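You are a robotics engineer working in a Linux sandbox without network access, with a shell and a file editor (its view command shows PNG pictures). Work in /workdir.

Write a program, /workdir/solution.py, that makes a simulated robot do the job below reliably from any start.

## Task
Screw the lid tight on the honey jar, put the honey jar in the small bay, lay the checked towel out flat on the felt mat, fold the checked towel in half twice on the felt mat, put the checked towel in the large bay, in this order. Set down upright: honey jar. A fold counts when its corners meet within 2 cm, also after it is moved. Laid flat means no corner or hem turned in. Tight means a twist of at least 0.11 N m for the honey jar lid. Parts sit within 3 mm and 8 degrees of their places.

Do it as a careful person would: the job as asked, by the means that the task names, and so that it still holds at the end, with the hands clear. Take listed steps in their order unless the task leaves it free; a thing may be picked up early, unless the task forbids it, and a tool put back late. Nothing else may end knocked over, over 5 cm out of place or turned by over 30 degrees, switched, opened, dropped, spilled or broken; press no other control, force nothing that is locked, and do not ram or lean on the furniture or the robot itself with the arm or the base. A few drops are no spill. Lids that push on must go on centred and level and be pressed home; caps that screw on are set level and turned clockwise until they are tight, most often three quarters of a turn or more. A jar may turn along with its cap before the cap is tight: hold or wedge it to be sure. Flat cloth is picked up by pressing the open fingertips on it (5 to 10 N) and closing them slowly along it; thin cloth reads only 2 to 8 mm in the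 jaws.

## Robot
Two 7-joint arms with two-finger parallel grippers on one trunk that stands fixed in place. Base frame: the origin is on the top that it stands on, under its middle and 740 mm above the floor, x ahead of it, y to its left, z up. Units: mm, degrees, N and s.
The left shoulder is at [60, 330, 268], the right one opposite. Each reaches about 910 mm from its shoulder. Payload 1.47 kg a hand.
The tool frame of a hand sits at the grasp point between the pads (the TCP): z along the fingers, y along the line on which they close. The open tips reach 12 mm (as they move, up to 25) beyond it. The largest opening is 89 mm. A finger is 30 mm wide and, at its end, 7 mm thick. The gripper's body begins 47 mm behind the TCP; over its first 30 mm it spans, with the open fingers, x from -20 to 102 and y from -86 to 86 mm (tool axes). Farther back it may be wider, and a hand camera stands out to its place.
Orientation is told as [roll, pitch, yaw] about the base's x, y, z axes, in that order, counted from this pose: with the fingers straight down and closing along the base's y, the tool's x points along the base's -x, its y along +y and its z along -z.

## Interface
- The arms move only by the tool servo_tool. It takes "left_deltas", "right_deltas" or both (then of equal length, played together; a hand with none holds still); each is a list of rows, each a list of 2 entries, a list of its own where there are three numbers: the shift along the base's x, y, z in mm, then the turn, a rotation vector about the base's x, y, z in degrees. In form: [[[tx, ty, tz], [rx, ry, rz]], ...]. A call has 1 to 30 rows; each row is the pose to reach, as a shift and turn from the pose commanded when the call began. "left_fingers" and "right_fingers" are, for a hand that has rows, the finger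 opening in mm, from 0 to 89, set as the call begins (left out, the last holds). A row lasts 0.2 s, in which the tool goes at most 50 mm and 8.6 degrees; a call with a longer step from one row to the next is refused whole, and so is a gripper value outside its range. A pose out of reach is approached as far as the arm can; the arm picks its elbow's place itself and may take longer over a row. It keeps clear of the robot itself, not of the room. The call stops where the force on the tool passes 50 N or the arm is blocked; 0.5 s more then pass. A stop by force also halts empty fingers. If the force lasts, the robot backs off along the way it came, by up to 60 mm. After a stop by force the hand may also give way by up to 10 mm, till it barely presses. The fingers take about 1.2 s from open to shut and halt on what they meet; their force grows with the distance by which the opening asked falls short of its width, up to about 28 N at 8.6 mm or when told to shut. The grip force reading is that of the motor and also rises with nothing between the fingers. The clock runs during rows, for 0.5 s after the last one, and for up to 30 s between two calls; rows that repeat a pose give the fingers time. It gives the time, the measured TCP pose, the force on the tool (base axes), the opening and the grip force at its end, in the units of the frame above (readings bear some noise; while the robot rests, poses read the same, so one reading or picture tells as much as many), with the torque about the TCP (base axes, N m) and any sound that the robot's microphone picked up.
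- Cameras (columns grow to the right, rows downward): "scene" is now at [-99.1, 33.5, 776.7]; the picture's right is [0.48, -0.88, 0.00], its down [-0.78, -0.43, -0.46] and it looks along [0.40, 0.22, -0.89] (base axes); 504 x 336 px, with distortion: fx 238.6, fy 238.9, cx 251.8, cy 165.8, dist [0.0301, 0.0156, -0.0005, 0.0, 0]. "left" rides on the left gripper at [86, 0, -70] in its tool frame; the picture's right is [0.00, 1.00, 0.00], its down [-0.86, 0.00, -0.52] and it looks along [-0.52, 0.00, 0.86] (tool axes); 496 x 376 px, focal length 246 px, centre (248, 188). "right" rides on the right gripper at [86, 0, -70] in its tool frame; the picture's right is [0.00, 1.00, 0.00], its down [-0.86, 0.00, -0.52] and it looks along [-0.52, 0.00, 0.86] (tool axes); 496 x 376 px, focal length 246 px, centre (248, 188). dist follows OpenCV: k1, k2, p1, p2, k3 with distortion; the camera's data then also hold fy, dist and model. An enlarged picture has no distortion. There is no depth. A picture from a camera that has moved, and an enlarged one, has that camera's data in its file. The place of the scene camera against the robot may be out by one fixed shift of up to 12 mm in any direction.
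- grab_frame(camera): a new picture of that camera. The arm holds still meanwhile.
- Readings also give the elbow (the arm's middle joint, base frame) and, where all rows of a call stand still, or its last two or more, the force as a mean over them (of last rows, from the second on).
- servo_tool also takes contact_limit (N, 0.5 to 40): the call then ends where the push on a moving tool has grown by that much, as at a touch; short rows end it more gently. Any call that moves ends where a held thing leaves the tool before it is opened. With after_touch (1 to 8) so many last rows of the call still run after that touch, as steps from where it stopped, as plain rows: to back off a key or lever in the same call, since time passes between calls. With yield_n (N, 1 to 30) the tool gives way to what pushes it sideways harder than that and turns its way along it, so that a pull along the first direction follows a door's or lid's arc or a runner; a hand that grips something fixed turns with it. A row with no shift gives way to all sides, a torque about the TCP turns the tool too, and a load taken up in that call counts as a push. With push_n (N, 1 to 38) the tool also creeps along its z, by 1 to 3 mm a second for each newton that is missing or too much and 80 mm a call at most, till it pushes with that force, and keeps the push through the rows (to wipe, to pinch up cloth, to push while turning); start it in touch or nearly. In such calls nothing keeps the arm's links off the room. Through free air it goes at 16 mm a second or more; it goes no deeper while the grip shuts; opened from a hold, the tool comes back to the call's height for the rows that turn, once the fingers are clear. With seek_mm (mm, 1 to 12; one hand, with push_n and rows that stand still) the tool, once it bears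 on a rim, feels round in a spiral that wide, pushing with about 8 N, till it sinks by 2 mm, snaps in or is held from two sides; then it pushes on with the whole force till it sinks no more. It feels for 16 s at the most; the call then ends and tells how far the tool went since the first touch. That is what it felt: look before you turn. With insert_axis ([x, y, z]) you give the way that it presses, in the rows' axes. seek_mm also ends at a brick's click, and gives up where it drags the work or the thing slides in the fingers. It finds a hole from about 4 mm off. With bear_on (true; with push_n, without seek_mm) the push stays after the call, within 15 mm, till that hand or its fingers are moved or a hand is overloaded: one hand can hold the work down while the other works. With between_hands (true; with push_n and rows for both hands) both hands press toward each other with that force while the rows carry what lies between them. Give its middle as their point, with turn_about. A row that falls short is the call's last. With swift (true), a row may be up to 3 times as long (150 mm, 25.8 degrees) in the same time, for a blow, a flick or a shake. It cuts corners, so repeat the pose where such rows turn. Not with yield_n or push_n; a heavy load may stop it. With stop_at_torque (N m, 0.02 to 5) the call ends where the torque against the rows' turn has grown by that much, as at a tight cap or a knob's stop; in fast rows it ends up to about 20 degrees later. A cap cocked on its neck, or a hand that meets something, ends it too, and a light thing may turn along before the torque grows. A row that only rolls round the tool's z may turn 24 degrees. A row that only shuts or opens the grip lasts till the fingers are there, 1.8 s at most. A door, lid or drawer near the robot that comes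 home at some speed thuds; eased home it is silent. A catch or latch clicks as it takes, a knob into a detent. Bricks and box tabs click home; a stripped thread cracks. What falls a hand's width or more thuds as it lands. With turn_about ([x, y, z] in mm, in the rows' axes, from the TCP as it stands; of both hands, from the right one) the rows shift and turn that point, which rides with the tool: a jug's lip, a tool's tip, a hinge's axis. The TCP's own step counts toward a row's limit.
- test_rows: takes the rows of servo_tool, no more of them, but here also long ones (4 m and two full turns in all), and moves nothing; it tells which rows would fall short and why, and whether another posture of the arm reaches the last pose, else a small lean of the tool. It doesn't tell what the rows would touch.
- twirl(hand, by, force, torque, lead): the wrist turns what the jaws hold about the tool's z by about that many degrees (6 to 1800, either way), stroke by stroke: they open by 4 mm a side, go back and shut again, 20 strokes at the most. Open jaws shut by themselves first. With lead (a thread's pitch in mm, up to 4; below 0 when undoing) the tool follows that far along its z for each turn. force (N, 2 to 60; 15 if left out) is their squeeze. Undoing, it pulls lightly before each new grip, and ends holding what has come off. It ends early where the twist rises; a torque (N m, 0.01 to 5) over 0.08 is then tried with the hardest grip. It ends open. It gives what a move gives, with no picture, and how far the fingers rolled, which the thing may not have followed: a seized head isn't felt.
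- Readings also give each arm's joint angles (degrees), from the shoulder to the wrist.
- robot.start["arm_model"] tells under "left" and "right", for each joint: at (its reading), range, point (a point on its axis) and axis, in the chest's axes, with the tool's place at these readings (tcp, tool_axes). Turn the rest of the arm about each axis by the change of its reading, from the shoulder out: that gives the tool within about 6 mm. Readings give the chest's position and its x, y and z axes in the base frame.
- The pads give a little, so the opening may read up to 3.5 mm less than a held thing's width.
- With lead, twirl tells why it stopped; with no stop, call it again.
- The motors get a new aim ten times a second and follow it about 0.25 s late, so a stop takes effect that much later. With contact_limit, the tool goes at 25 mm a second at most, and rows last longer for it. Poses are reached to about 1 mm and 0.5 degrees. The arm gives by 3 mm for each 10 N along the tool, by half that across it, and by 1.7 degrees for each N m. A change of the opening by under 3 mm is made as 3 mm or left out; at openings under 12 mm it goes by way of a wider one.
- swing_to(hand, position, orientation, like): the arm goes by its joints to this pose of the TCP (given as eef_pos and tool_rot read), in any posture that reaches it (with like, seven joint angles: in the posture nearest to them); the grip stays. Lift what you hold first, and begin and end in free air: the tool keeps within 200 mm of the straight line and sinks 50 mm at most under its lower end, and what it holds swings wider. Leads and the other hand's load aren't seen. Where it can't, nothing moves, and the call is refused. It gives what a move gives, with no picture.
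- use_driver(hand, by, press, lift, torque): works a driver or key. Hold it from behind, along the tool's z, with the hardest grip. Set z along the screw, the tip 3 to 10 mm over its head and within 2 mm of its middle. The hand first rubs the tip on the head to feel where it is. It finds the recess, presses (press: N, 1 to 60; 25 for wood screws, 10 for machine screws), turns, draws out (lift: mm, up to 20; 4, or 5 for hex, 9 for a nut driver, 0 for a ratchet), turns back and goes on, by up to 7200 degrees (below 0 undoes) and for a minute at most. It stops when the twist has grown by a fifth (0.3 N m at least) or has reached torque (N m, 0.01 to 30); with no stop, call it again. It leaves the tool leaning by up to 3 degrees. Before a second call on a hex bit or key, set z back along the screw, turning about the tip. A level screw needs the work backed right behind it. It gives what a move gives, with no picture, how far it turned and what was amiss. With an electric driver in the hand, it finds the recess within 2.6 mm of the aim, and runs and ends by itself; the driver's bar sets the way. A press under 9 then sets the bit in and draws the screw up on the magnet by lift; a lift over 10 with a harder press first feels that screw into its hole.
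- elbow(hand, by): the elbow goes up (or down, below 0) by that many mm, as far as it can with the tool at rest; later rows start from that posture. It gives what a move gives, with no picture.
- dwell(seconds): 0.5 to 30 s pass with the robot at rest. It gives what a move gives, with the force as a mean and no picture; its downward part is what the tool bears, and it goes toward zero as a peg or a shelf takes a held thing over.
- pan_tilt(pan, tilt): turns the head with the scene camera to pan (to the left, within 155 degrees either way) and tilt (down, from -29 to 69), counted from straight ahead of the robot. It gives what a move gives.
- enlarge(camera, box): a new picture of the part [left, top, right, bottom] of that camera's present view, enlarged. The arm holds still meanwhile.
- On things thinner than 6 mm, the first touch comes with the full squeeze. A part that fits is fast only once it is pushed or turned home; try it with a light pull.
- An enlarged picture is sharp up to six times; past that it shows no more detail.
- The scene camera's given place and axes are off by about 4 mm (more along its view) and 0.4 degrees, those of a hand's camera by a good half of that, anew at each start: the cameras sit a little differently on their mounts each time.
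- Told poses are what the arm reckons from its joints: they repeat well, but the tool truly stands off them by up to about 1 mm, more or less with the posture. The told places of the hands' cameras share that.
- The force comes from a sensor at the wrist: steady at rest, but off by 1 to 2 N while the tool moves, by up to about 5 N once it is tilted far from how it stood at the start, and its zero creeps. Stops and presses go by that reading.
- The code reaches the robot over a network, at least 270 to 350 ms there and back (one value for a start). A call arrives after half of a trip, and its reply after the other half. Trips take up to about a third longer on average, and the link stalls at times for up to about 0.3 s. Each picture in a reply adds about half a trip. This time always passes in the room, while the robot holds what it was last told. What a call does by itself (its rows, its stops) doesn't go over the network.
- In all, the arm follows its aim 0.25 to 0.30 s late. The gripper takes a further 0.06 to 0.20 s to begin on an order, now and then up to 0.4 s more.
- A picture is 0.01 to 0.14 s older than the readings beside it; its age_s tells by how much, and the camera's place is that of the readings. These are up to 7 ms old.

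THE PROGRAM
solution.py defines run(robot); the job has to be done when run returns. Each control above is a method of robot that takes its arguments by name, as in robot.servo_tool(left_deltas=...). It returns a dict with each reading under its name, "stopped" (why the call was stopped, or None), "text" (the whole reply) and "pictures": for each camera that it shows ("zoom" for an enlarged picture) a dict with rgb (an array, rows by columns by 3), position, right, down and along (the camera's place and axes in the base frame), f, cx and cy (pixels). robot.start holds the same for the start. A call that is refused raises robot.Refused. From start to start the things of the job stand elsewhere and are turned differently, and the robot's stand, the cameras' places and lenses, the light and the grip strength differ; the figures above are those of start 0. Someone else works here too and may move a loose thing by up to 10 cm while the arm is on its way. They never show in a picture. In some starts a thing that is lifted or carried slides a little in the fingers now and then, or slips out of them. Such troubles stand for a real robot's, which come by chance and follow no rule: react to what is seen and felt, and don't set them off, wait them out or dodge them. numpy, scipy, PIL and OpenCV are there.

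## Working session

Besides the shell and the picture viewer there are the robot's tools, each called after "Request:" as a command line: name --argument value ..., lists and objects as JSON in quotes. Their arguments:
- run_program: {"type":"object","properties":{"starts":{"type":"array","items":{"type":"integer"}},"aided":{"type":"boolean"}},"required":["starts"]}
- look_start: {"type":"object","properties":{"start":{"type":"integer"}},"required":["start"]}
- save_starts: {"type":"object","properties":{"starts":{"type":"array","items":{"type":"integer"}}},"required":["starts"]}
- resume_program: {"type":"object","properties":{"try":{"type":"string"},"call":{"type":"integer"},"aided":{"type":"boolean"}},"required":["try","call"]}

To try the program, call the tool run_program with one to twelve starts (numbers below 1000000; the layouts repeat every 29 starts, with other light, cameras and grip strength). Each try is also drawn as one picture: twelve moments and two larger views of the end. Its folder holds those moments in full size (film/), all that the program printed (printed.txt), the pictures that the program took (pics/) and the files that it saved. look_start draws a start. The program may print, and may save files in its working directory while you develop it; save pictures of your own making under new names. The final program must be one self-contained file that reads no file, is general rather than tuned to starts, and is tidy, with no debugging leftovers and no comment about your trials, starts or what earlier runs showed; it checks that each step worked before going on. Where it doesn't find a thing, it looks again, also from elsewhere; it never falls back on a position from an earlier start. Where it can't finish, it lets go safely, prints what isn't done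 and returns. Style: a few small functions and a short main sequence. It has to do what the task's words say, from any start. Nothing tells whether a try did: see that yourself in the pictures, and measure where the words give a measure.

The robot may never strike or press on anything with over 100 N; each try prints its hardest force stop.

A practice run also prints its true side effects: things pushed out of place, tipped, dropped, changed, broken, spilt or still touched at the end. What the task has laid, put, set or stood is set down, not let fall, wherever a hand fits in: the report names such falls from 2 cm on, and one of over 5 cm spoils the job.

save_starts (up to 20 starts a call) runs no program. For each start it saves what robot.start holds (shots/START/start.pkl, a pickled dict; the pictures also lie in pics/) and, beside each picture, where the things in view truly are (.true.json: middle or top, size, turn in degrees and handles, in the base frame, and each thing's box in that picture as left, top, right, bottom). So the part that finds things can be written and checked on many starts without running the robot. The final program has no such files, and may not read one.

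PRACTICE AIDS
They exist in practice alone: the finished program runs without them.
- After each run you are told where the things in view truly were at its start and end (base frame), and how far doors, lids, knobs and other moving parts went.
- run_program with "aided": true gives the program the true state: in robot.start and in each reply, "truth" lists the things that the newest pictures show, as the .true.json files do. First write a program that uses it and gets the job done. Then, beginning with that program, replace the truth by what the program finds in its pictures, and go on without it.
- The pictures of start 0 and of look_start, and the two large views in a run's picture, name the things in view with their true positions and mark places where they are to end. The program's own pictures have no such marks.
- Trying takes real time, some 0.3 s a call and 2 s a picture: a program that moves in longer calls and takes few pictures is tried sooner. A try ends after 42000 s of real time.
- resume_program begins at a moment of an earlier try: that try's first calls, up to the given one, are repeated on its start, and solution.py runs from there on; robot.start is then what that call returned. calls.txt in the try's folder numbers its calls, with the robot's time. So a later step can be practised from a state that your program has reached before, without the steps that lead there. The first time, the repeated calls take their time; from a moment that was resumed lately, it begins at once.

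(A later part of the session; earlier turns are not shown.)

```bash
cd /workdir && cat src/a_motion.py src/c_moves.py src/d_jar.py
```

```text
"""Close the honey jar, stow it, then spread, fold and stow the checked towel."""
from contextlib import suppress

import cv2
import numpy as np
from scipy.spatial.transform import Rotation

HANDS = ("left", "right")
OTHER = {"left": "right", "right": "left"}
SIDE = {"left": 1, "right": -1}
SHOULDER = {hand: np.array([60.0, 330.0 * SIDE[hand], 268.0]) for hand in HANDS}
UPPER_ARM, FOREARM, WRIST_OFFSET, HAND_LENGTH = 297.6, 351.0, 76.0, 247.0
FINGER_REACH, FINGER_HALF_WIDTH = 24.5, 15.0
FINGERS_DOWN = np.diag([-1.0, 1.0, -1.0])
AHEAD, LEFTWARD = np.eye(2)
OPEN = 89
PEDESTALS = [(SHOULDER[hand][:2], 67, 0, 340) for hand in HANDS] + [(np.array([15.0, 0.0]), 85, 0, 340)]
FINGER_IN_VIEW = np.array([[0, 376], [0, 325], [55, 305], [118, 216], [158, 216], [170, 275], [145, 376]])
FINGER_END_IN_VIEW = np.array([[102, 270], [126, 233], [139.5, 233], [145.5, 236], [155, 275]])

LID_WIDTH, LID_HEIGHT, LID_ON_JAR, JAR_HEIGHT = 49.0, 12.0, 65.5, 62.0
TOWEL_SIZE = (325.0, 452.0)
LAYER, RIM = 1.5, 2.5
MAT_SIZE, MAT_TOP = (410.0, 550.0), 3.0
TRAY_SIZE, TRAY_HEIGHT, TRAY_FLOOR = (400.0, 244.0), 40.0, 6.0
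TRAY_DIVIDER, SMALL_BAY, LARGE_BAY = 107.0, 152.0, -45.0


class Trouble(Exception):
    """A step did not work."""


# ---------------------------------------------------------------- poses
# A pose is [x, y, z, tilt about x, tilt about y, yaw]: the hand points down,
# turns by the yaw, and is then tilted by that rotation vector.

def unit(v):
    return np.asarray(v, float) / max(np.linalg.norm(v), 1e-9)


def heading(v):
    return np.degrees(np.arctan2(v[1], v[0]))


def direction(angle):
    return np.array([np.cos(np.radians(angle)), np.sin(np.radians(angle))])


def bearing(hand, point):
    return heading(np.asarray(point[:2]) - SHOULDER[hand][:2])


def radius(hand, point):
    return np.linalg.norm(np.asarray(point[:2]) - SHOULDER[hand][:2])


def rotation(pose):
    tilt = Rotation.from_rotvec([pose[3], pose[4], 0], degrees=True)
    return tilt * Rotation.from_euler("z", pose[5], degrees=True)


def tool_axes(pose):
    return rotation(pose).as_matrix() @ FINGERS_DOWN


def as_pose(point, turn, about):
    """The pose for this rotation, with the yaw counted nearest to `about`."""
    up = turn.apply([0, 0, 1])
    tilt = Rotation.from_rotvec(unit(np.cross([0, 0, 1], up)) * np.arccos(np.clip(up[2], -1, 1)))
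    yaw = heading((tilt.inv() * turn).apply([1, 0, 0]))
    return np.array([*point, *tilt.as_rotvec(degrees=True)[:2], about + (yaw - about + 180) % 360 - 180])


def swivel(pose, pivot, target, turn=(0, 0, 0)):
    """The pose turned about the pivot by a rotation vector, and shifted so that the pivot comes to the target."""
    spin = Rotation.from_rotvec(turn, degrees=True)
    return as_pose(target + spin.apply(pose[:3] - pivot), spin * rotation(pose), pose[5] + turn[2])


def placed(pose, xy=None, z=None):
    """The pose moved to another place or height, turned as before."""
    pose = np.array(pose, float)
    if xy is not None:
        pose[:2] = xy[:2]
    if z is not None:
        pose[2] = z
    return pose


def across(v):
    return np.array([-v[1], v[0]])


def yaw_along(line, about):
    """The yaw nearest to `about` at which the fingers close across the line."""
    return about + (heading(line) - about + 90) % 180 - 90


def reach(hand, point, yaw, axis=None, lean=0):
    """A pose at the point, tilted about the axis no further from `lean` than the arm needs.

    The wrist must be neither too near the shoulder nor too far from it, and the
    elbow must stay ahead of the wall behind the robot.
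    """
    out = np.append(direction(bearing(hand, point)), 0)
    axis = np.array([out[1], -out[0], 0]) if axis is None else np.append(axis[:2], 0)
    angles = np.arange(-60.0, 61.0)
    along = Rotation.from_rotvec(np.outer(angles, axis), degrees=True).apply([0, 0, -1])
    offset = out - (along @ out)[:, None] * along
    offset /= np.linalg.norm(offset, axis=1, keepdims=True)
    wrist = np.asarray(point) - HAND_LENGTH * along - WRIST_OFFSET * offset - SHOULDER[hand]
    span, level = np.linalg.norm(wrist, axis=1), np.hypot(wrist[:, 0], wrist[:, 1])
    bend = np.arccos(np.clip((UPPER_ARM**2 + span**2 - FOREARM**2) / (2 * UPPER_ARM * span), -1, 1))
    rise = np.arctan2(wrist[:, 2], level) + bend
    elbow_x = SHOULDER[hand][0] + UPPER_ARM * np.cos(rise) * wrist[:, 0] / np.maximum(level, 1)
    strain = np.maximum(0, 165 - span) + np.maximum(0, span - 620) + np.maximum(0, -55 - elbow_x)
    strain += np.maximum(0, 100 - wrist @ out)
    angle = angles[np.argmin(strain + 0.05 * np.abs(angles - lean))]
    return np.array([*point, *(angle * axis[:2]), yaw], float)


def touching_point(pose):
    """Where on the finger ends, in the tool's axes, a hand in this pose bears on the table."""
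    slant = np.clip(tool_axes(pose)[2, 0] / 0.3, -1, 1)
    return np.array([-0.6 * FINGER_HALF_WIDTH * slant, 0, FINGER_REACH])


def tip_offset(pose, point=None):
    """From the TCP to that point of the finger ends, taken at their lowest height."""
    axes = tool_axes(pose)
    offset = axes @ (touching_point(pose) if point is None else point)
    offset[2] = FINGER_REACH * axes[2, 2] - FINGER_HALF_WIDTH * abs(axes[2, 0])
    return offset


def tips_at(pose, xy, z, point=None):
    """The pose shifted so that the finger ends come to this place and height."""
    return np.append(np.append(xy, z) - tip_offset(pose, point), pose[3:])


def leaning(xy, toward, lean, yaw, z=MAT_TOP + LAYER):
    """The pose with the wrist leaning that way, in which the lower corners of the finger ends come to this place."""
    pose = np.array([0, 0, 0, *(lean * across(toward)), yaw], float)
    return tips_at(pose, xy, z, [-FINGER_HALF_WIDTH * np.sign(tool_axes(pose)[2, 0]), 0, FINGER_REACH])


# ---------------------------------------------------------------- the robot

class Rig:
    """The robot with its latest readings, moved by absolute poses."""

    def __init__(self, robot):
        self.robot = robot
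        self.state = dict(robot.start)
        self.taken = {}  # hand: the pose in which it took the jar or the lid
        self.pinched = {}  # hand: the point of its finger ends that holds the towel
        self.camera_shifts = {hand: [] for hand in HANDS}

    def call(self, name, **args):
        try:
            reply = getattr(self.robot, name)(**args)
        except self.robot.Refused as refusal:
            raise Trouble(f"{name} was refused: {refusal}")
        self.state.update(reply)
        return reply

    def read(self, hand, name):
        return np.array(self.state[f"{hand}_{name}"], float)

    def width(self, hand):
        return self.state[f"{hand}_gripper_width"]

    def pose(self, hand):
        point = self.read(hand, "eef_pos")
        wound = bearing(hand, point) + 180 + SIDE[hand] * self.read(hand, "joint angles")[6]
        return as_pose(point, Rotation.from_euler("xyz", self.read(hand, "tool_rot"), degrees=True), wound)

    def move(self, ways, fingers=None, step=45, turn=8, rest=0, may_stop=False, **options):
        """Take each hand through its list of poses, in step with the other."""
        rows = {hand: [self.pose(hand)] for hand in ways}
        for goals in zip(*ways.values()):
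            gaps = [goal - rows[hand][-1] for hand, goal in zip(ways, goals)]
            count = max(max(np.linalg.norm(g[:3]) / step, np.linalg.norm(g[3:]) / turn) for g in gaps)
            for hand, goal in zip(ways, goals):
                rows[hand] += list(np.linspace(rows[hand][-1], goal, int(count) + 2)[1:])
        for hand in ways:
            rows[hand] += rows[hand][-1:] * rest
        for first in range(0, len(next(iter(rows.values()))) - 1, 30):
            args = {f"{hand}_fingers": width for hand, width in (fingers or {}).items()}
            for hand in ways:
                base, *poses = rows[hand][first:first + 31]
                args[f"{hand}_deltas"] = [self.row(base, pose) for pose in poses]
            stopped = self.call("servo_tool", **args, **options)["stopped"]
            if stopped and not may_stop:
                raise Trouble(stopped)
            if stopped:
                return stopped
        return None

    @staticmethod
    def row(base, pose):
        turn = (rotation(pose) * rotation(base).inv()).as_rotvec(degrees=True)
        return [(pose[:3] - base[:3]).tolist(), turn.tolist()]

    def go(self, hand, *poses, fingers=None, **options):
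        return self.move({hand: poses}, None if fingers is None else {hand: fingers}, **options)

    def grip(self, hands, width, rows=1, **options):
        """Set the opening with the hands at rest."""
        for hand in hands:
            options[f"{hand}_deltas"] = [[[0, 0, 0], [0, 0, 0]]] * rows
            options[f"{hand}_fingers"] = width
        self.call("servo_tool", **options)

    def swing(self, hand, pose, like=None):
        """Go to the pose by the joints, ending with the elbow up unless told otherwise."""
        angle = bearing(hand, pose)
        like = like or [-SIDE[hand] * angle, 0, 0, 130, 0, 60, SIDE[hand] * (pose[5] - angle - 180)]
        reply = self.call("swing_to", hand=hand, position=pose[:3].tolist(), like=[float(a) for a in like],
                          orientation=rotation(pose).as_euler("xyz", degrees=True).tolist())
        if reply["stopped"]:
            raise Trouble(reply["stopped"])

    def picture(self, hand):
        """What the hand's camera sees, with the camera's place set right by the sight of the fingers."""
        picture = self.call("grab_frame", camera=hand)["pictures"][hand]
        shifts = self.camera_shifts[hand]
        if self.width(hand) > OPEN - 1.5 and len(shifts) < 5:
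            shifts.append(camera_shift(picture))
        error = np.median(shifts or [[0, 0, 0]], axis=0) @ np.array([picture[axis] for axis in ("right", "down", "along")])
        fingers = [FINGER_IN_VIEW, FINGER_IN_VIEW * [-1, 1] + [picture["rgb"].shape[1], 0]]
        return dict(picture, position=picture["position"] + error, fingers=fingers)

    def overview(self):
        """The table between the arms, as the head sees it."""
        self.call("pan_tilt", pan=0, tilt=60)
        return dict(self.call("enlarge", camera="scene", box=[156, 102, 348, 230])["pictures"]["zoom"], fingers=[])
# ---------------------------------------------------------------- getting about

CLEAR_HEIGHT = 140


def withdraw(rig, hand):
    """Draw the hand back along its fingers until it is above the things on the table."""
    pose = rig.pose(hand)
    back = -tool_axes(pose)[:, 2]
    if pose[2] < CLEAR_HEIGHT - 10:
        rig.go(hand, pose + np.append(back * (CLEAR_HEIGHT - pose[2]) / max(back[2], 0.7), [0, 0, 0]))


def travel(rig, hand, pose):
    """Bring the empty hand, wide open, to a pose above the table."""
    withdraw(rig, hand)
    gap = pose - rig.pose(hand)
    if np.linalg.norm(gap[:3]) < 200 and np.linalg.norm(gap[3:]) < 50:
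        rig.go(hand, pose, fingers=OPEN)
        return
    try:
        rig.swing(hand, pose)
    except Trouble:
        here = rig.pose(hand)
        rig.go(hand, reach(hand, [*(SHOULDER[hand][:2] + 400 * direction(bearing(hand, here))), 250], here[5]))
        rig.swing(hand, pose)
    if rig.width(hand) < OPEN - 2:
        rig.grip([hand], OPEN)


def park(rig, hand):
    point = [340, 580 * SIDE[hand], 250]
    if np.linalg.norm(rig.pose(hand)[:3] - point) > 20:
        travel(rig, hand, reach(hand, point, bearing(hand, point) + 180))


def look(rig, hand, xy, z, yaw=None):
    travel(rig, hand, reach(hand, [*xy[:2], z], bearing(hand, xy) + 180 if yaw is None else yaw))
    return rig.picture(hand)


def search(rig, hand, name, finder, viewpoints):
    """Look from one viewpoint after another until the finder sees the thing."""
    for x, y, z, yaw in viewpoints:
        found = finder(look(rig, hand, (x, y), z, yaw))
        if found is not None:
            return found
    raise Trouble(f"the {name} was not found")


def lower(rig, hand, pose, force):
    """Go gently to the pose or to the first touch, and tell the height reached."""
    rig.go(hand, pose, contact_limit=force, may_stop=True)
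    return rig.pose(hand)[2]


def survey(rig):
    """Find the mat and the tray."""
    park(rig, "right")
    mat = search(rig, "left", "felt mat", find_mat,
                 [(440, 160, 430, 180), (400, 60, 430, 180), (460, 260, 430, 180), (330, 0, 430, 130)])
    return Table(mat, locate_tray(rig, mat.at(10, 425)))


def locate_tray(rig, near):
    shifts = [(120, 0, 400, 180), (160, -60, 430, 180), (60, 60, 400, 230), (100, -150, 430, 150)]
    return search(rig, "left", "tray", find_tray, np.add(shifts, [*near, 0, 0]))
# ---------------------------------------------------------------- the jar

LID_LOOSE, LID_TIGHT = 67.0, 64.0
TWIST_WANTED = 0.15
JAR_VIEWPOINTS = [(420, -230, 330, 190), (400, -360, 330, 150), (330, -80, 330, 220), (430, 0, 330, 180)]


def locate(rig, hand, name, finder, near=None, turn=180):
    """Find the thing, and hover over it until it is seen right under the hand."""
    for first in range(6):
        if near is None:
            viewpoints = np.roll(JAR_VIEWPOINTS, -(first // 2), axis=0)
            near = search(rig, hand, name, lambda picture: finder(picture, (310, -200), 290), viewpoints)
        seen = finder(look(rig, hand, near, CLEAR_HEIGHT, bearing(hand, near) + turn), near, 110)
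        if seen is not None and np.linalg.norm(seen[:2] - near[:2]) < 20:
            return seen
        near = seen
    raise Trouble(f"the {name} was not found from close by")


def lid_on_jar(picture, near, half):
    return find_lid(picture, near, half, [LID_ON_JAR])


def holds_jar(rig, hand):
    return 44 < rig.width(hand) < 56


def check_holds(rig, hand, name):
    if not holds_jar(rig, hand):
        raise Trouble(f"the {name} is not in the {hand} hand")


def grasp(rig, hand, name, xy, top, tips):
    """Take a round thing from above, with the finger ends at the given height."""
    pose = reach(hand, [*xy[:2], tips + FINGER_REACH], rig.pose(hand)[5])
    rig.go(hand, tips_at(pose, xy[:2], top + 12), fingers=72)
    low = tips_at(pose, xy[:2], tips)
    if lower(rig, hand, low, 6) > low[2] + 4:
        raise Trouble(f"the fingers landed on something at the {name}")
    rig.grip([hand], 0)
    check_holds(rig, hand, name)
    rig.taken[hand] = rig.pose(hand)
    return rig.pose(hand)


def set_down(rig, hand, name, pose):
    """Lower the held thing to about this pose, and let go once it stands."""
    rig.go(hand, placed(pose, z=pose[2] + 18))
    check_holds(rig, hand, name)
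    lower(rig, hand, placed(pose, z=pose[2] - 10), 2.5)
    open_up(rig, hand)


def open_up(rig, hand):
    rig.grip([hand], 70)
    rig.taken.pop(hand, None)
    withdraw(rig, hand)


def clear_spots(mat):
    """Places beside the mat that suit both arms, the best first."""
    edge = mat.at(0, -MAT_SIZE[1] / 2)[1]
    return [np.array([x, min(edge - 45, -130) - y]) for y in (0, 70, 140) for x in (350, 385, 315)]


def make_room(rig, table, lid):
    """Find the open jar, and see that the hand can stand upright over it and get at the lid."""
    finder = lambda picture, near, half: find_jar(picture, near, half, lid)
    jar = locate(rig, "right", "jar", finder)
    if radius("right", jar) > 255 and np.linalg.norm(jar - lid[:2]) > 125:
        return jar
    spot = max(clear_spots(table.mat), key=lambda spot: min(np.linalg.norm(spot - lid[:2]), 140))
    start = grasp(rig, "right", "jar", jar, JAR_HEIGHT, 22)
    end = placed(start, start[:2] + spot - jar)
    rig.go("right", placed(start, z=start[2] + 25), rest=1)
    rig.go("right", placed(end, z=end[2] + 25), step=30)
    set_down(rig, "right", "jar", end)
    return spot


def aim_lid(rig, held, lid, jar):
    """Carry the lid to the jar, and tell where exactly the jar stands."""
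    for _ in range(4):
        shift = np.append(jar - lid[:2] - 25 * tool_axes(held)[:2, 0], 130)
        rig.go("right", held + np.append(shift, [0, 0, 0]))
        check_holds(rig, "right", "lid")
        seen = find_jar(rig.picture("right"), jar, 130, lid + shift)
        if seen is None:
            break
        if np.linalg.norm(seen - jar) < 20:
            return seen
        jar = seen
    raise Trouble("the jar was not where it had been")


def seat_lid(rig, seat):
    """Lower the lid on the neck and feel for the place where it sinks; tell whether it did."""
    rig.go("right", placed(seat, z=seat[2] + 18))
    if lower(rig, "right", placed(seat, z=seat[2] - 3), 2.5) > seat[2] + 0.5:
        rig.grip(["right"], 0, rows=3, push_n=6, seek_mm=5, insert_axis=[0, 0, -1])
    check_holds(rig, "right", "lid")
    return -7 < rig.pose("right")[2] - seat[2] < 0.7


def put_lid_on(rig, table):
    """Lay the lid on the jar, unless it is there already, and tell where the jar stands."""
    lid = locate(rig, "right", "lid", find_lid)
    if lid[2] == LID_ON_JAR:
        return lid[:2]
    jar = make_room(rig, table, lid)
    lid = locate(rig, "right", "lid", lambda *view: find_lid(*view, [LID_HEIGHT]), lid)
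    held = grasp(rig, "right", "lid", lid, LID_HEIGHT, 1.5)
    rig.go("right", placed(held, held[:2] + 30 * direction(bearing("right", held)), held[2] + 100))
    for _ in range(3):
        jar = aim_lid(rig, held, lid, jar)
        if seat_lid(rig, placed(held, held[:2] + jar - lid[:2], held[2] + LID_LOOSE - LID_HEIGHT)):
            open_up(rig, "right")
            return jar
        withdraw(rig, "right")
    raise Trouble("the lid did not sink on the neck")


def run_lid_down(rig, jar):
    """Turn the lid down its thread and lift the jar by it."""
    lid = locate(rig, "right", "lid on the jar", lid_on_jar, jar, turn=335)
    empty = rig.read("right", "force")[2]
    grasp(rig, "right", "lid", lid, LID_LOOSE, LID_LOOSE - LID_HEIGHT + 1)
    rig.grip(["right"], 0, rows=2, push_n=4)
    for _ in range(2):
        rig.call("servo_tool", right_deltas=[[[0, 0, 0], [0, 0, -14 * row]] for row in range(1, 11)], push_n=4)
    standing = rig.taken["right"] = rig.pose("right") * [1, 1, 1, 0, 0, 1]
    rig.go("right", placed(standing, z=standing[2] + 10), rest=3)
    if empty - rig.read("right", "force")[2] < 1.1:
        raise Trouble("the lid did not take the thread")
    return standing


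def twist(rig):
    rig.grip(["right"], 0, rows=4)
    return rig.read("right", "ft_torque")[2]


def turn_lid_tight(rig):
    """Turn the lid of the jar that the left hand holds until the wrist feels enough twist."""
    check_holds(rig, "left", "jar")
    slack = twist(rig)
    for _ in range(24):
        if rig.read("right", "joint angles")[6] > 152:
            rig.grip(["right"], 66)
            rig.go("right", rig.pose("right") + [0, 0, 0, 0, 0, 80])
            rig.grip(["right"], 0)
        rig.call("servo_tool", right_deltas=[[[0, 0, -0.03 * row], [0, 0, -3 * row]] for row in range(1, 7)],
                 stop_at_torque=0.13)
        if abs(twist(rig) - slack) > TWIST_WANTED:
            return
    raise Trouble("the lid did not get tight")


def close_jar(rig, table):
    """Screw the lid on with the right hand while the left holds the jar, and tell where it stands."""
    park(rig, "left")
    standing = run_lid_down(rig, put_lid_on(rig, table))
    spot = clear_spots(table.mat)[0]
    rig.go("right", placed(standing, z=105), placed(standing, spot, 105), placed(standing, spot, 205), step=30)
    check_holds(rig, "right", "jar")
    side = np.array([*spot, 150, -89.8, 0, 270])
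    beside = placed(side, spot + [0, 120], 210)
    rig.swing("left", beside, like=[35, 10, 0, 145, 115, 79, 23])
    side[5] = beside[5] = yaw_along([0, 1], rig.pose("left")[5])
    try:
        rig.go("left", placed(side, spot + [0, 60]), side, fingers=80)
        rig.grip(["left"], 0)
        turn_lid_tight(rig)
    finally:
        rig.grip(["left"], 80)
        rig.go("left", placed(side, spot + [0, 60]), beside)
    set_down(rig, "right", "jar", placed(rig.pose("right") * [1, 1, 1, 0, 0, 1], z=standing[2]))
    return spot


def stow_jar(rig, table, jar):
    """Stand the closed jar in the small bay."""
    park(rig, "right")
    tray = table.tray = locate_tray(rig, table.tray.centre)
    bay = tray.at(SMALL_BAY, 0)
    lid = locate(rig, "left", "jar", lid_on_jar, jar)
    start = grasp(rig, "left", "jar", lid, LID_TIGHT, 24)
    end = np.array([*bay, start[2] + TRAY_FLOOR, *start[3:5], yaw_along(tray.axes[0], 180)])
    height = start[2] + 95
    rig.go("left", placed(start, z=height), rest=1)
    rig.go("left", placed(end, [400, (lid[1] + bay[1]) / 2], height), placed(end, z=height), step=35, rest=1)
    rig.go("left", placed(end, z=end[2] + TRAY_HEIGHT + 5))
    if lower(rig, "left", placed(end, z=end[2] + 18), 3) > end[2] + 22:
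        raise Trouble("the jar met something above the bay")
    set_down(rig, "left", "jar", end)
    if lid_match(look(rig, "left", bay, CLEAR_HEIGHT + 20, end[5]), bay, 20, LID_TIGHT + TRAY_FLOOR)[0] < 0.45:
        raise Trouble("the jar is not seen standing in the small bay")
```

```bash
cd /workdir && cat src/e_cloth.py src/f_towel.py
```

```text
# ---------------------------------------------------------------- handling cloth

PINCH_OPENING, PINCH_FORCE, PAD_INSET = 44, 7, 12
TIP_MIDDLE = np.array([0, 0, FINGER_REACH])
LANE = 320
VARIANT = {}


def see_towel(rig, table):
    """The outline of the whole towel, seen from high above the mat."""
    park(rig, "right")
    shifts = [(140, -40, 410, 180), (150, -200, 430, 170), (60, 60, 410, 200)]
    finder = lambda picture: find_towel(picture, table, table.mat.at(0, -100), 550)
    return search(rig, "left", "towel", finder, np.add(shifts, [*table.mat.centre, 0, 0]))


def see_bay(rig, tray):
    return find_in_bay(look(rig, "left", tray.at(LARGE_BAY + 80, 0), 240, 180), tray)


def see_tip(rig, hand, table, near, toward):
    """Hover by the towel's furthest point that way until it is seen close to the hand; give the outline there."""
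    for _ in range(5):
        spot = near + direction(bearing(hand, near)) * max(30, 290 - radius(hand, near))
        spot = np.maximum(spot * [1, SIDE[hand]], [230, -220]) * [1, SIDE[hand]]
        outline = find_towel(look(rig, hand, spot, 220), table, near, 190)
        tip = near - 110 * unit(toward) if outline is None else tip_of(outline, toward)[0]
        if np.linalg.norm(tip - near) < 75:
            return outline
        near = tip
    raise Trouble("no corner of the towel was found")


def holding(hand, point, yaw, pinched=None, axis=None):
    """A pose with the finger ends at the point, turned to the yaw as far as the wrist allows."""
    yaw = np.clip(yaw, bearing(hand, point) + 15, bearing(hand, point) + 345)
    return tips_at(reach(hand, np.add(point, [0, 0, FINGER_REACH]), yaw, axis), point[:2], point[2], pinched)


def pinching(hand, xy, closing, about=None):
    """The pose in which both finger ends lie on cloth at this place and close that way."""
    yaw = yaw_along(across(closing), bearing(hand, xy) + 180 if about is None else about)
    return holding(hand, [*xy, MAT_TOP + LAYER], yaw, axis=closing)


def tips(rig, hand):
    pose = rig.pose(hand)
    return pose[:3] + tip_offset(pose, rig.pinched[hand])


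def between_tips(rig):
    return (tips(rig, "left") + tips(rig, "right")) / 2


def span_of(rig):
    return np.linalg.norm(tips(rig, "left") - tips(rig, "right"))


def press(rig, hand, low, opening, force):
    """Come down from above with this opening and bear on the cloth."""
    if np.linalg.norm(low[:2] - rig.pose(hand)[:2]) > 200:
        travel(rig, hand, placed(low, z=CLEAR_HEIGHT))
    rig.go(hand, placed(low, z=low[2] + 75), fingers=opening)
    rig.go(hand, low, step=30)
    rig.grip([hand], opening, rows=3, push_n=force)


def rise(rig, hands, by):
    """Raise the hands, also past the stop that comes when cloth slides out of them."""
    goals = {hand: [rig.pose(hand) + [0, 0, by, 0, 0, 0]] for hand in hands}
    if rig.move(goals, step=25, may_stop=True):
        rig.move(goals, step=25, may_stop=True)


def nip(rig, hand):
    """Close the fingers along the cloth that they bear on; tell whether it then hangs on."""
    rig.grip([hand], 0, rows=2, push_n=PINCH_FORCE)
    rise(rig, [hand], 14)
    rig.pinched[hand] = touching_point(rig.pose(hand))
    if rig.width(hand) < 1.3:
        release(rig, [hand])
    return hand in rig.pinched


def pinch(rig, hand, low, opening=PINCH_OPENING):
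    press(rig, hand, low, opening, PINCH_FORCE)
    return nip(rig, hand)


def release(rig, hands, opening=PINCH_OPENING):
    rig.grip(hands, opening, rows=3)
    rise(rig, hands, 45)
    for hand in hands:
        rig.pinched.pop(hand, None)


def slip_off(rig, hand, opening=22, shift=None, step=20):
    """Open a little and slide the fingers off the cloth, back along themselves unless told otherwise."""
    rig.grip([hand], opening, rows=3)
    pose = rig.pose(hand)
    goal = pose + [*(-75 * tool_axes(pose)[:, 2] if shift is None else shift), 0, 0, 0]
    if rig.go(hand, goal, step=step, may_stop=True):
        rig.go(hand, goal, step=step, may_stop=True)
    del rig.pinched[hand]


def pinch_tip(rig, hand, table, near, toward, ridge):
    """Take hold of the towel's furthest point that way.

    The fingers close along one of its sides, since cloth that is pushed on the bias
    shears instead of buckling; a narrow tip is taken across.
    """
    for attempt in range(4):
        near, sides = tip_of(see_tip(rig, hand, table, near, toward), toward)
        opening = PINCH_OPENING + 6 * attempt
        closing, other = sorted(sides, key=lambda side: abs(side @ ridge))
        spot = near + closing * (opening / 2 + 9) + across(closing) * np.sign(across(closing) @ other) * PAD_INSET
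        if closing @ other > 0.55 and attempt % 2 == 0:
            closing, spot = across(unit(closing + other)), near + 30 * unit(closing + other)
        if pinch(rig, hand, pinching(hand, spot, closing), opening):
            return
    raise Trouble("the towel's corner could not be pinched")


def check_pinches(rig):
    for hand in rig.pinched:
        if rig.width(hand) < 0.7:
            raise Trouble(f"the towel slipped from the {hand} hand")


def carry(rig, ways, turn=0, **options):
    """Take the finger ends of each hand through its points, turning the hands meanwhile."""
    poses = {}
    for hand, points in ways.items():
        corners = np.array([tips(rig, hand), *points], float)
        shares = np.linspace(0, 1, 3 * len(points) + 1)[1:]
        path = np.stack([np.interp(shares, np.linspace(0, 1, len(corners)), column) for column in corners.T], -1)
        yaw = rig.pose(hand)[5]
        poses[hand] = [holding(hand, point, yaw + turn * share, rig.pinched[hand]) for point, share in zip(path, shares)]
    rig.move(poses, **options)
    check_pinches(rig)


def carry_edge(rig, middles, span, **options):
    """Carry the cloth with the hands side by side, the point between them passing through the middles."""
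    turn = 90 - heading(tips(rig, "left") - tips(rig, "right"))
    ways = {hand: [np.add(middle, [0, SIDE[hand] * span / 2, 0]) for middle in middles] for hand in HANDS}
    carry(rig, ways, turn, **options)


def hang_between(rig, middle, most):
    """Lift the cloth with both hands and draw them apart until it is taut; tell how far apart they got."""
    carry_edge(rig, [middle], min(span_of(rig), most) - 12)
    more = np.array([0, (most - span_of(rig)) / 2, 0, 0, 0, 0])
    rig.move({hand: [rig.pose(hand) + SIDE[hand] * more] for hand in HANDS}, contact_limit=2.5, may_stop=True)
    check_pinches(rig)
    print("span", span_of(rig))
    return span_of(rig)


def drop_end(rig, hand):
    carry(rig, {hand: [[*tips(rig, hand)[:2], 25]]})
    release(rig, [hand])


def put_towel_back(rig):
    """Leave the towel to one hand, which lowers it on the mat."""
    for hand in sorted(rig.pinched, key=rig.width):
        if len(rig.pinched) == 2 or rig.width(hand) < 0.7:
            release(rig, [hand])
            park(rig, hand)
    for hand in list(rig.pinched):
        park(rig, OTHER[hand])
        carry(rig, {hand: [[*tips(rig, hand)[:2], 330], [LANE, 200 * SIDE[hand], 450], [LANE, 60, 250], [LANE, 60 - 100 * SIDE[hand], 40]]})
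        release(rig, [hand])
# ---------------------------------------------------------------- spreading the towel

DIAGONAL_SPAN, LONG_EDGE_SPAN, SLIDE_FORCE = 455, 350, 9


def towel_place(table):
    """The middle of the flat towel's near edge: far out and to the right, clear of the left arm's foot."""
    ahead, left = table.mat.at(MAT_SIZE[0] / 2 - TOWEL_SIZE[0] - 10, (TOWEL_SIZE[1] - MAT_SIZE[1]) / 2 + 10)
    return np.array([max(ahead, 108), left])


def see_heap(rig, table):
    """The outline of the towel on the table, fetched back first if it lies badly folded in the bay."""
    with suppress(Trouble):
        return see_towel(rig, table)
    outline = see_bay(rig, table.tray)
    if outline is not None:
        pinch(rig, "left", pinching("left", outline.mean(0), AHEAD) + [0, 0, 12, 0, 0, 0], 60)
        put_towel_back(rig)
    return see_towel(rig, table)


def take_heap(rig, table):
    """Pinch the towel where it juts out most, or on its top if it is in layers there, and tell with which hand."""
    outline = see_heap(rig, table)
    middle, box = outline.mean(0), Box(outline)
    hand = "left" if middle[1] > -60 else "right"
    park(rig, OTHER[hand])
    handy = np.array([radius(hand, point) > 250 and point[0] < table.edge - 15 for point in outline])
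    point = outline[np.argmax(np.linalg.norm(outline - middle, axis=1) * handy)]
    if area(outline) < 0.85 * box.size.prod():
        pinch_tip(rig, hand, table, point, unit(point - middle), across(direction(bearing(hand, point))))
        if rig.width(hand) < 5:
            return hand
        release(rig, [hand])
    low = pinching(hand, 0.55 * point + 0.45 * middle, box.axes[1])
    if not pinch(rig, hand, placed(low, z=low[2] + 8), 60):
        raise Trouble("the towel could not be pinched")
    return hand


def take_tail(rig, hand, table):
    """Let the towel hang from one hand, draw it out along the table, and pinch its tail with the other."""
    side, top = SIDE[hand], np.array([LANE, -150 * SIDE[hand], 560])
    for short in (0, 230):
        turn = bearing(hand, top) + 180 + 45 * side - rig.pose(hand)[5]
        carry(rig, {hand: [[LANE, tips(rig, hand)[1] * 0.5, 330], top]}, turn, rest=4)
        carry(rig, {hand: [[LANE, (230 - 0.8 * short) * side, 270 - short / 3], [LANE, (490 - short) * side, 150 - short / 3]]})
        try:
            return pinch_tip(rig, OTHER[hand], table, np.array([LANE, 70.0 * side]), -side * LEFTWARD, LEFTWARD)
        except Trouble:
            park(rig, OTHER[hand])
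    raise Trouble("the towel's tail could not be taken")


def leave_to(rig, hand):
    """Let the towel that both hands hold hang from this one alone."""
    if tips(rig, hand)[2] < 100:
        x, y, _ = between_tips(rig)
        carry_edge(rig, [[(x + LANE + 40) / 2, y / 2, 200], [LANE + 40, 0, 320]], max(span_of(rig) - 12, 200))
    release(rig, [OTHER[hand]])
    park(rig, OTHER[hand])


def hold_diagonal(rig, table, hand):
    """End with two opposite corners in the hands: the tail of a freely hanging cloth is a corner."""
    for _ in range(4):
        take_tail(rig, hand, table)
        if span_of(rig) > 330 and hang_between(rig, [LANE + 40, 0, 320], DIAGONAL_SPAN + 15) > DIAGONAL_SPAN:
            return
        hand = OTHER[hand]
        leave_to(rig, hand)
    raise Trouble("the towel did not come untangled")


def hold_long_edge(rig, table):
    """Lay the towel down by its diagonal, so that both other corners show; tell which hand swapped to the upper one."""
    span, line = span_of(rig), table.edge - 250
    carry_edge(rig, [[line + 300, 0, 320], [line + 300, 0, 130]], span)
    carry_edge(rig, [[line + 60, 0, 70], [line - 20, 0, 40]], span, step=30)
    picture = rig.overview()
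    outline = find_towel(picture, table, (line + 150, 0), 180)
    if outline is None:
        raise Trouble("the towel's flaps were not seen")
    hand, tip = upper_flap(picture, outline)
    drop_end(rig, hand)
    pinch_tip(rig, hand, table, tip, np.array([1, 0.4 * SIDE[hand]]), unit(tip - tips(rig, OTHER[hand])[:2]))
    return hand


def lay_outward(rig, table):
    """Draw the towel out over the table until the held edge hangs over the far side; let go if it has unfolded."""
    y = towel_place(table)[1]
    span = hang_between(rig, [LANE, y, 310], TOWEL_SIZE[1] - 10) - 4
    if span < LONG_EDGE_SPAN:
        return False
    carry_edge(rig, [[215, y, 300]], span, rest=2)
    carry_edge(rig, [[345, y, 180], [table.edge + 45, y, 40]], span, step=30)
    outline = find_towel(rig.overview(), table, (table.edge - 150, y), 200)
    trails = [table.edge - np.min(outline[np.abs(outline[:, 1] - y - aside) < 10, 0], initial=table.edge)
              for aside in (-110, 0, 110)] if outline is not None else [0]
    print("trails", trails)
    if np.mean(trails) < 190 or min(trails) < 140:
        return False
    release(rig, HANDS)
    return True


def see_near_corners(rig, table, ahead):
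    """The corners of the towel's near edge, or None unless that edge lies out flat."""
    corners, missing = {}, []
    for hand in HANDS:
        near, toward = [ahead, towel_place(table)[1] + SIDE[hand] * TOWEL_SIZE[1] / 2], SIDE[hand] * LEFTWARD - AHEAD
        corners[hand], gap = corner_of(see_tip(rig, hand, table, np.array(near), toward), toward)
        missing.append(gap)
    print("near", corners, missing)
    return corners, max(missing) < 8 and abs(np.linalg.norm(corners["left"] - corners["right"]) - TOWEL_SIZE[1] - 8) < 17


def draw_in(rig, table, corners):
    """Press on the near corners and slide the towel in over the table's edge, which combs out the far ones."""
    goals = {}
    for hand in HANDS:
        goal = towel_place(table) + SIDE[hand] * (TOWEL_SIZE[1] / 2 + 3) * LEFTWARD
        goals[hand] = pinching(hand, goal + [30, -SIDE[hand] * 36], LEFTWARD)
        press(rig, hand, goals[hand] + [*(corners[hand] - goal), 0, 0, 0, 0], 30, 6)
    for share in (0, 1 / 4, 1 / 3, 1 / 2, 1):
        ways = {}
        for hand in HANDS:
            pose, spare = rig.pose(hand), rig.read(hand, "force")[2] - SLIDE_FORCE
            ways[hand] = [placed(pose + share * (goals[hand] - pose), z=pose[2] + np.clip(0.2 * spare, -1.5, 1.5))]
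        rig.move(ways, step=12)
    rise(rig, HANDS, 45)


def see_corners(rig, table):
    """The towel's corners by (far or near, left or right), and those of them at which it does not lie flat."""
    outline = see_towel(rig, table)
    found = {key: corner_of(outline, np.array(key)) for key in ((1, 1), (1, -1), (-1, -1), (-1, 1))}
    corners = {key: corner for key, (corner, _) in found.items()}
    points = np.array(list(corners.values()))
    sides = np.linalg.norm(points - np.roll(points, 1, 0), axis=1) - np.tile(TOWEL_SIZE, 2)
    print("flat", round(area(outline) / np.prod(TOWEL_SIZE), 3), sides, np.array([gap for _, gap in found.values()]))
    if area(outline) < np.prod(TOWEL_SIZE) or sides.min() < -9 or sides.max() > 28:
        return corners, list(corners)
    allowed = lambda key: 9 if key[0] > 0 else 19 if radius("left", corners[key]) < 85 else 13
    return corners, [key for key, (_, gap) in found.items() if gap > allowed(key)]


def stroke_corner(rig, hand, corner):
    """Sweep the shut fingers out over a far corner that is turned in, and press it flat."""
    outward = unit([1, SIDE[hand]])
    start, end = (pinching(hand, corner - inset * outward, outward) + [0, 0, 2, 0, 0, 0] for inset in (55, 9))
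    travel(rig, hand, placed(start, z=CLEAR_HEIGHT))
    rig.go(hand, placed(start, z=start[2] + 20), fingers=0, rest=2)
    rig.go(hand, start, end, step=10)
    rig.grip([hand], 0, rows=3, push_n=PINCH_FORCE)
    rise(rig, [hand], 45)


def smooth_out(rig, table):
    """Flatten the far corners if need be; tell where the corners are and whether the towel lies flat."""
    corners, faults = see_corners(rig, table)
    for _ in range(2):
        if not faults or min(faults)[0] < 0:
            break
        for hand in [hand for hand in HANDS if (1, SIDE[hand]) in faults]:
            stroke_corner(rig, hand, corners[1, SIDE[hand]])
        corners, faults = see_corners(rig, table)
    return corners, not faults


def spread(rig, table):
    """Lay the towel out flat on the mat, and tell where its corners are."""
    hand = take_heap(rig, table)
    for _ in range(4):
        hold_diagonal(rig, table, hand)
        hand = hold_long_edge(rig, table)
        for relaid in range(4):
            if not lay_outward(rig, table):
                break
            edge, smooth = see_near_corners(rig, table, table.edge - 215)
            ahead = -1
            if smooth:
                draw_in(rig, table, edge)
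                corners, flat = smooth_out(rig, table)
                if flat:
                    return corners
                edge, ahead = {side: corners[1, SIDE[side]] for side in HANDS}, 1
            for side in HANDS:
                pinch_tip(rig, side, table, edge[side], np.array([0.6 * ahead, SIDE[side]]), LEFTWARD)
        leave_to(rig, hand)
    raise Trouble("the towel does not lie flat")
```

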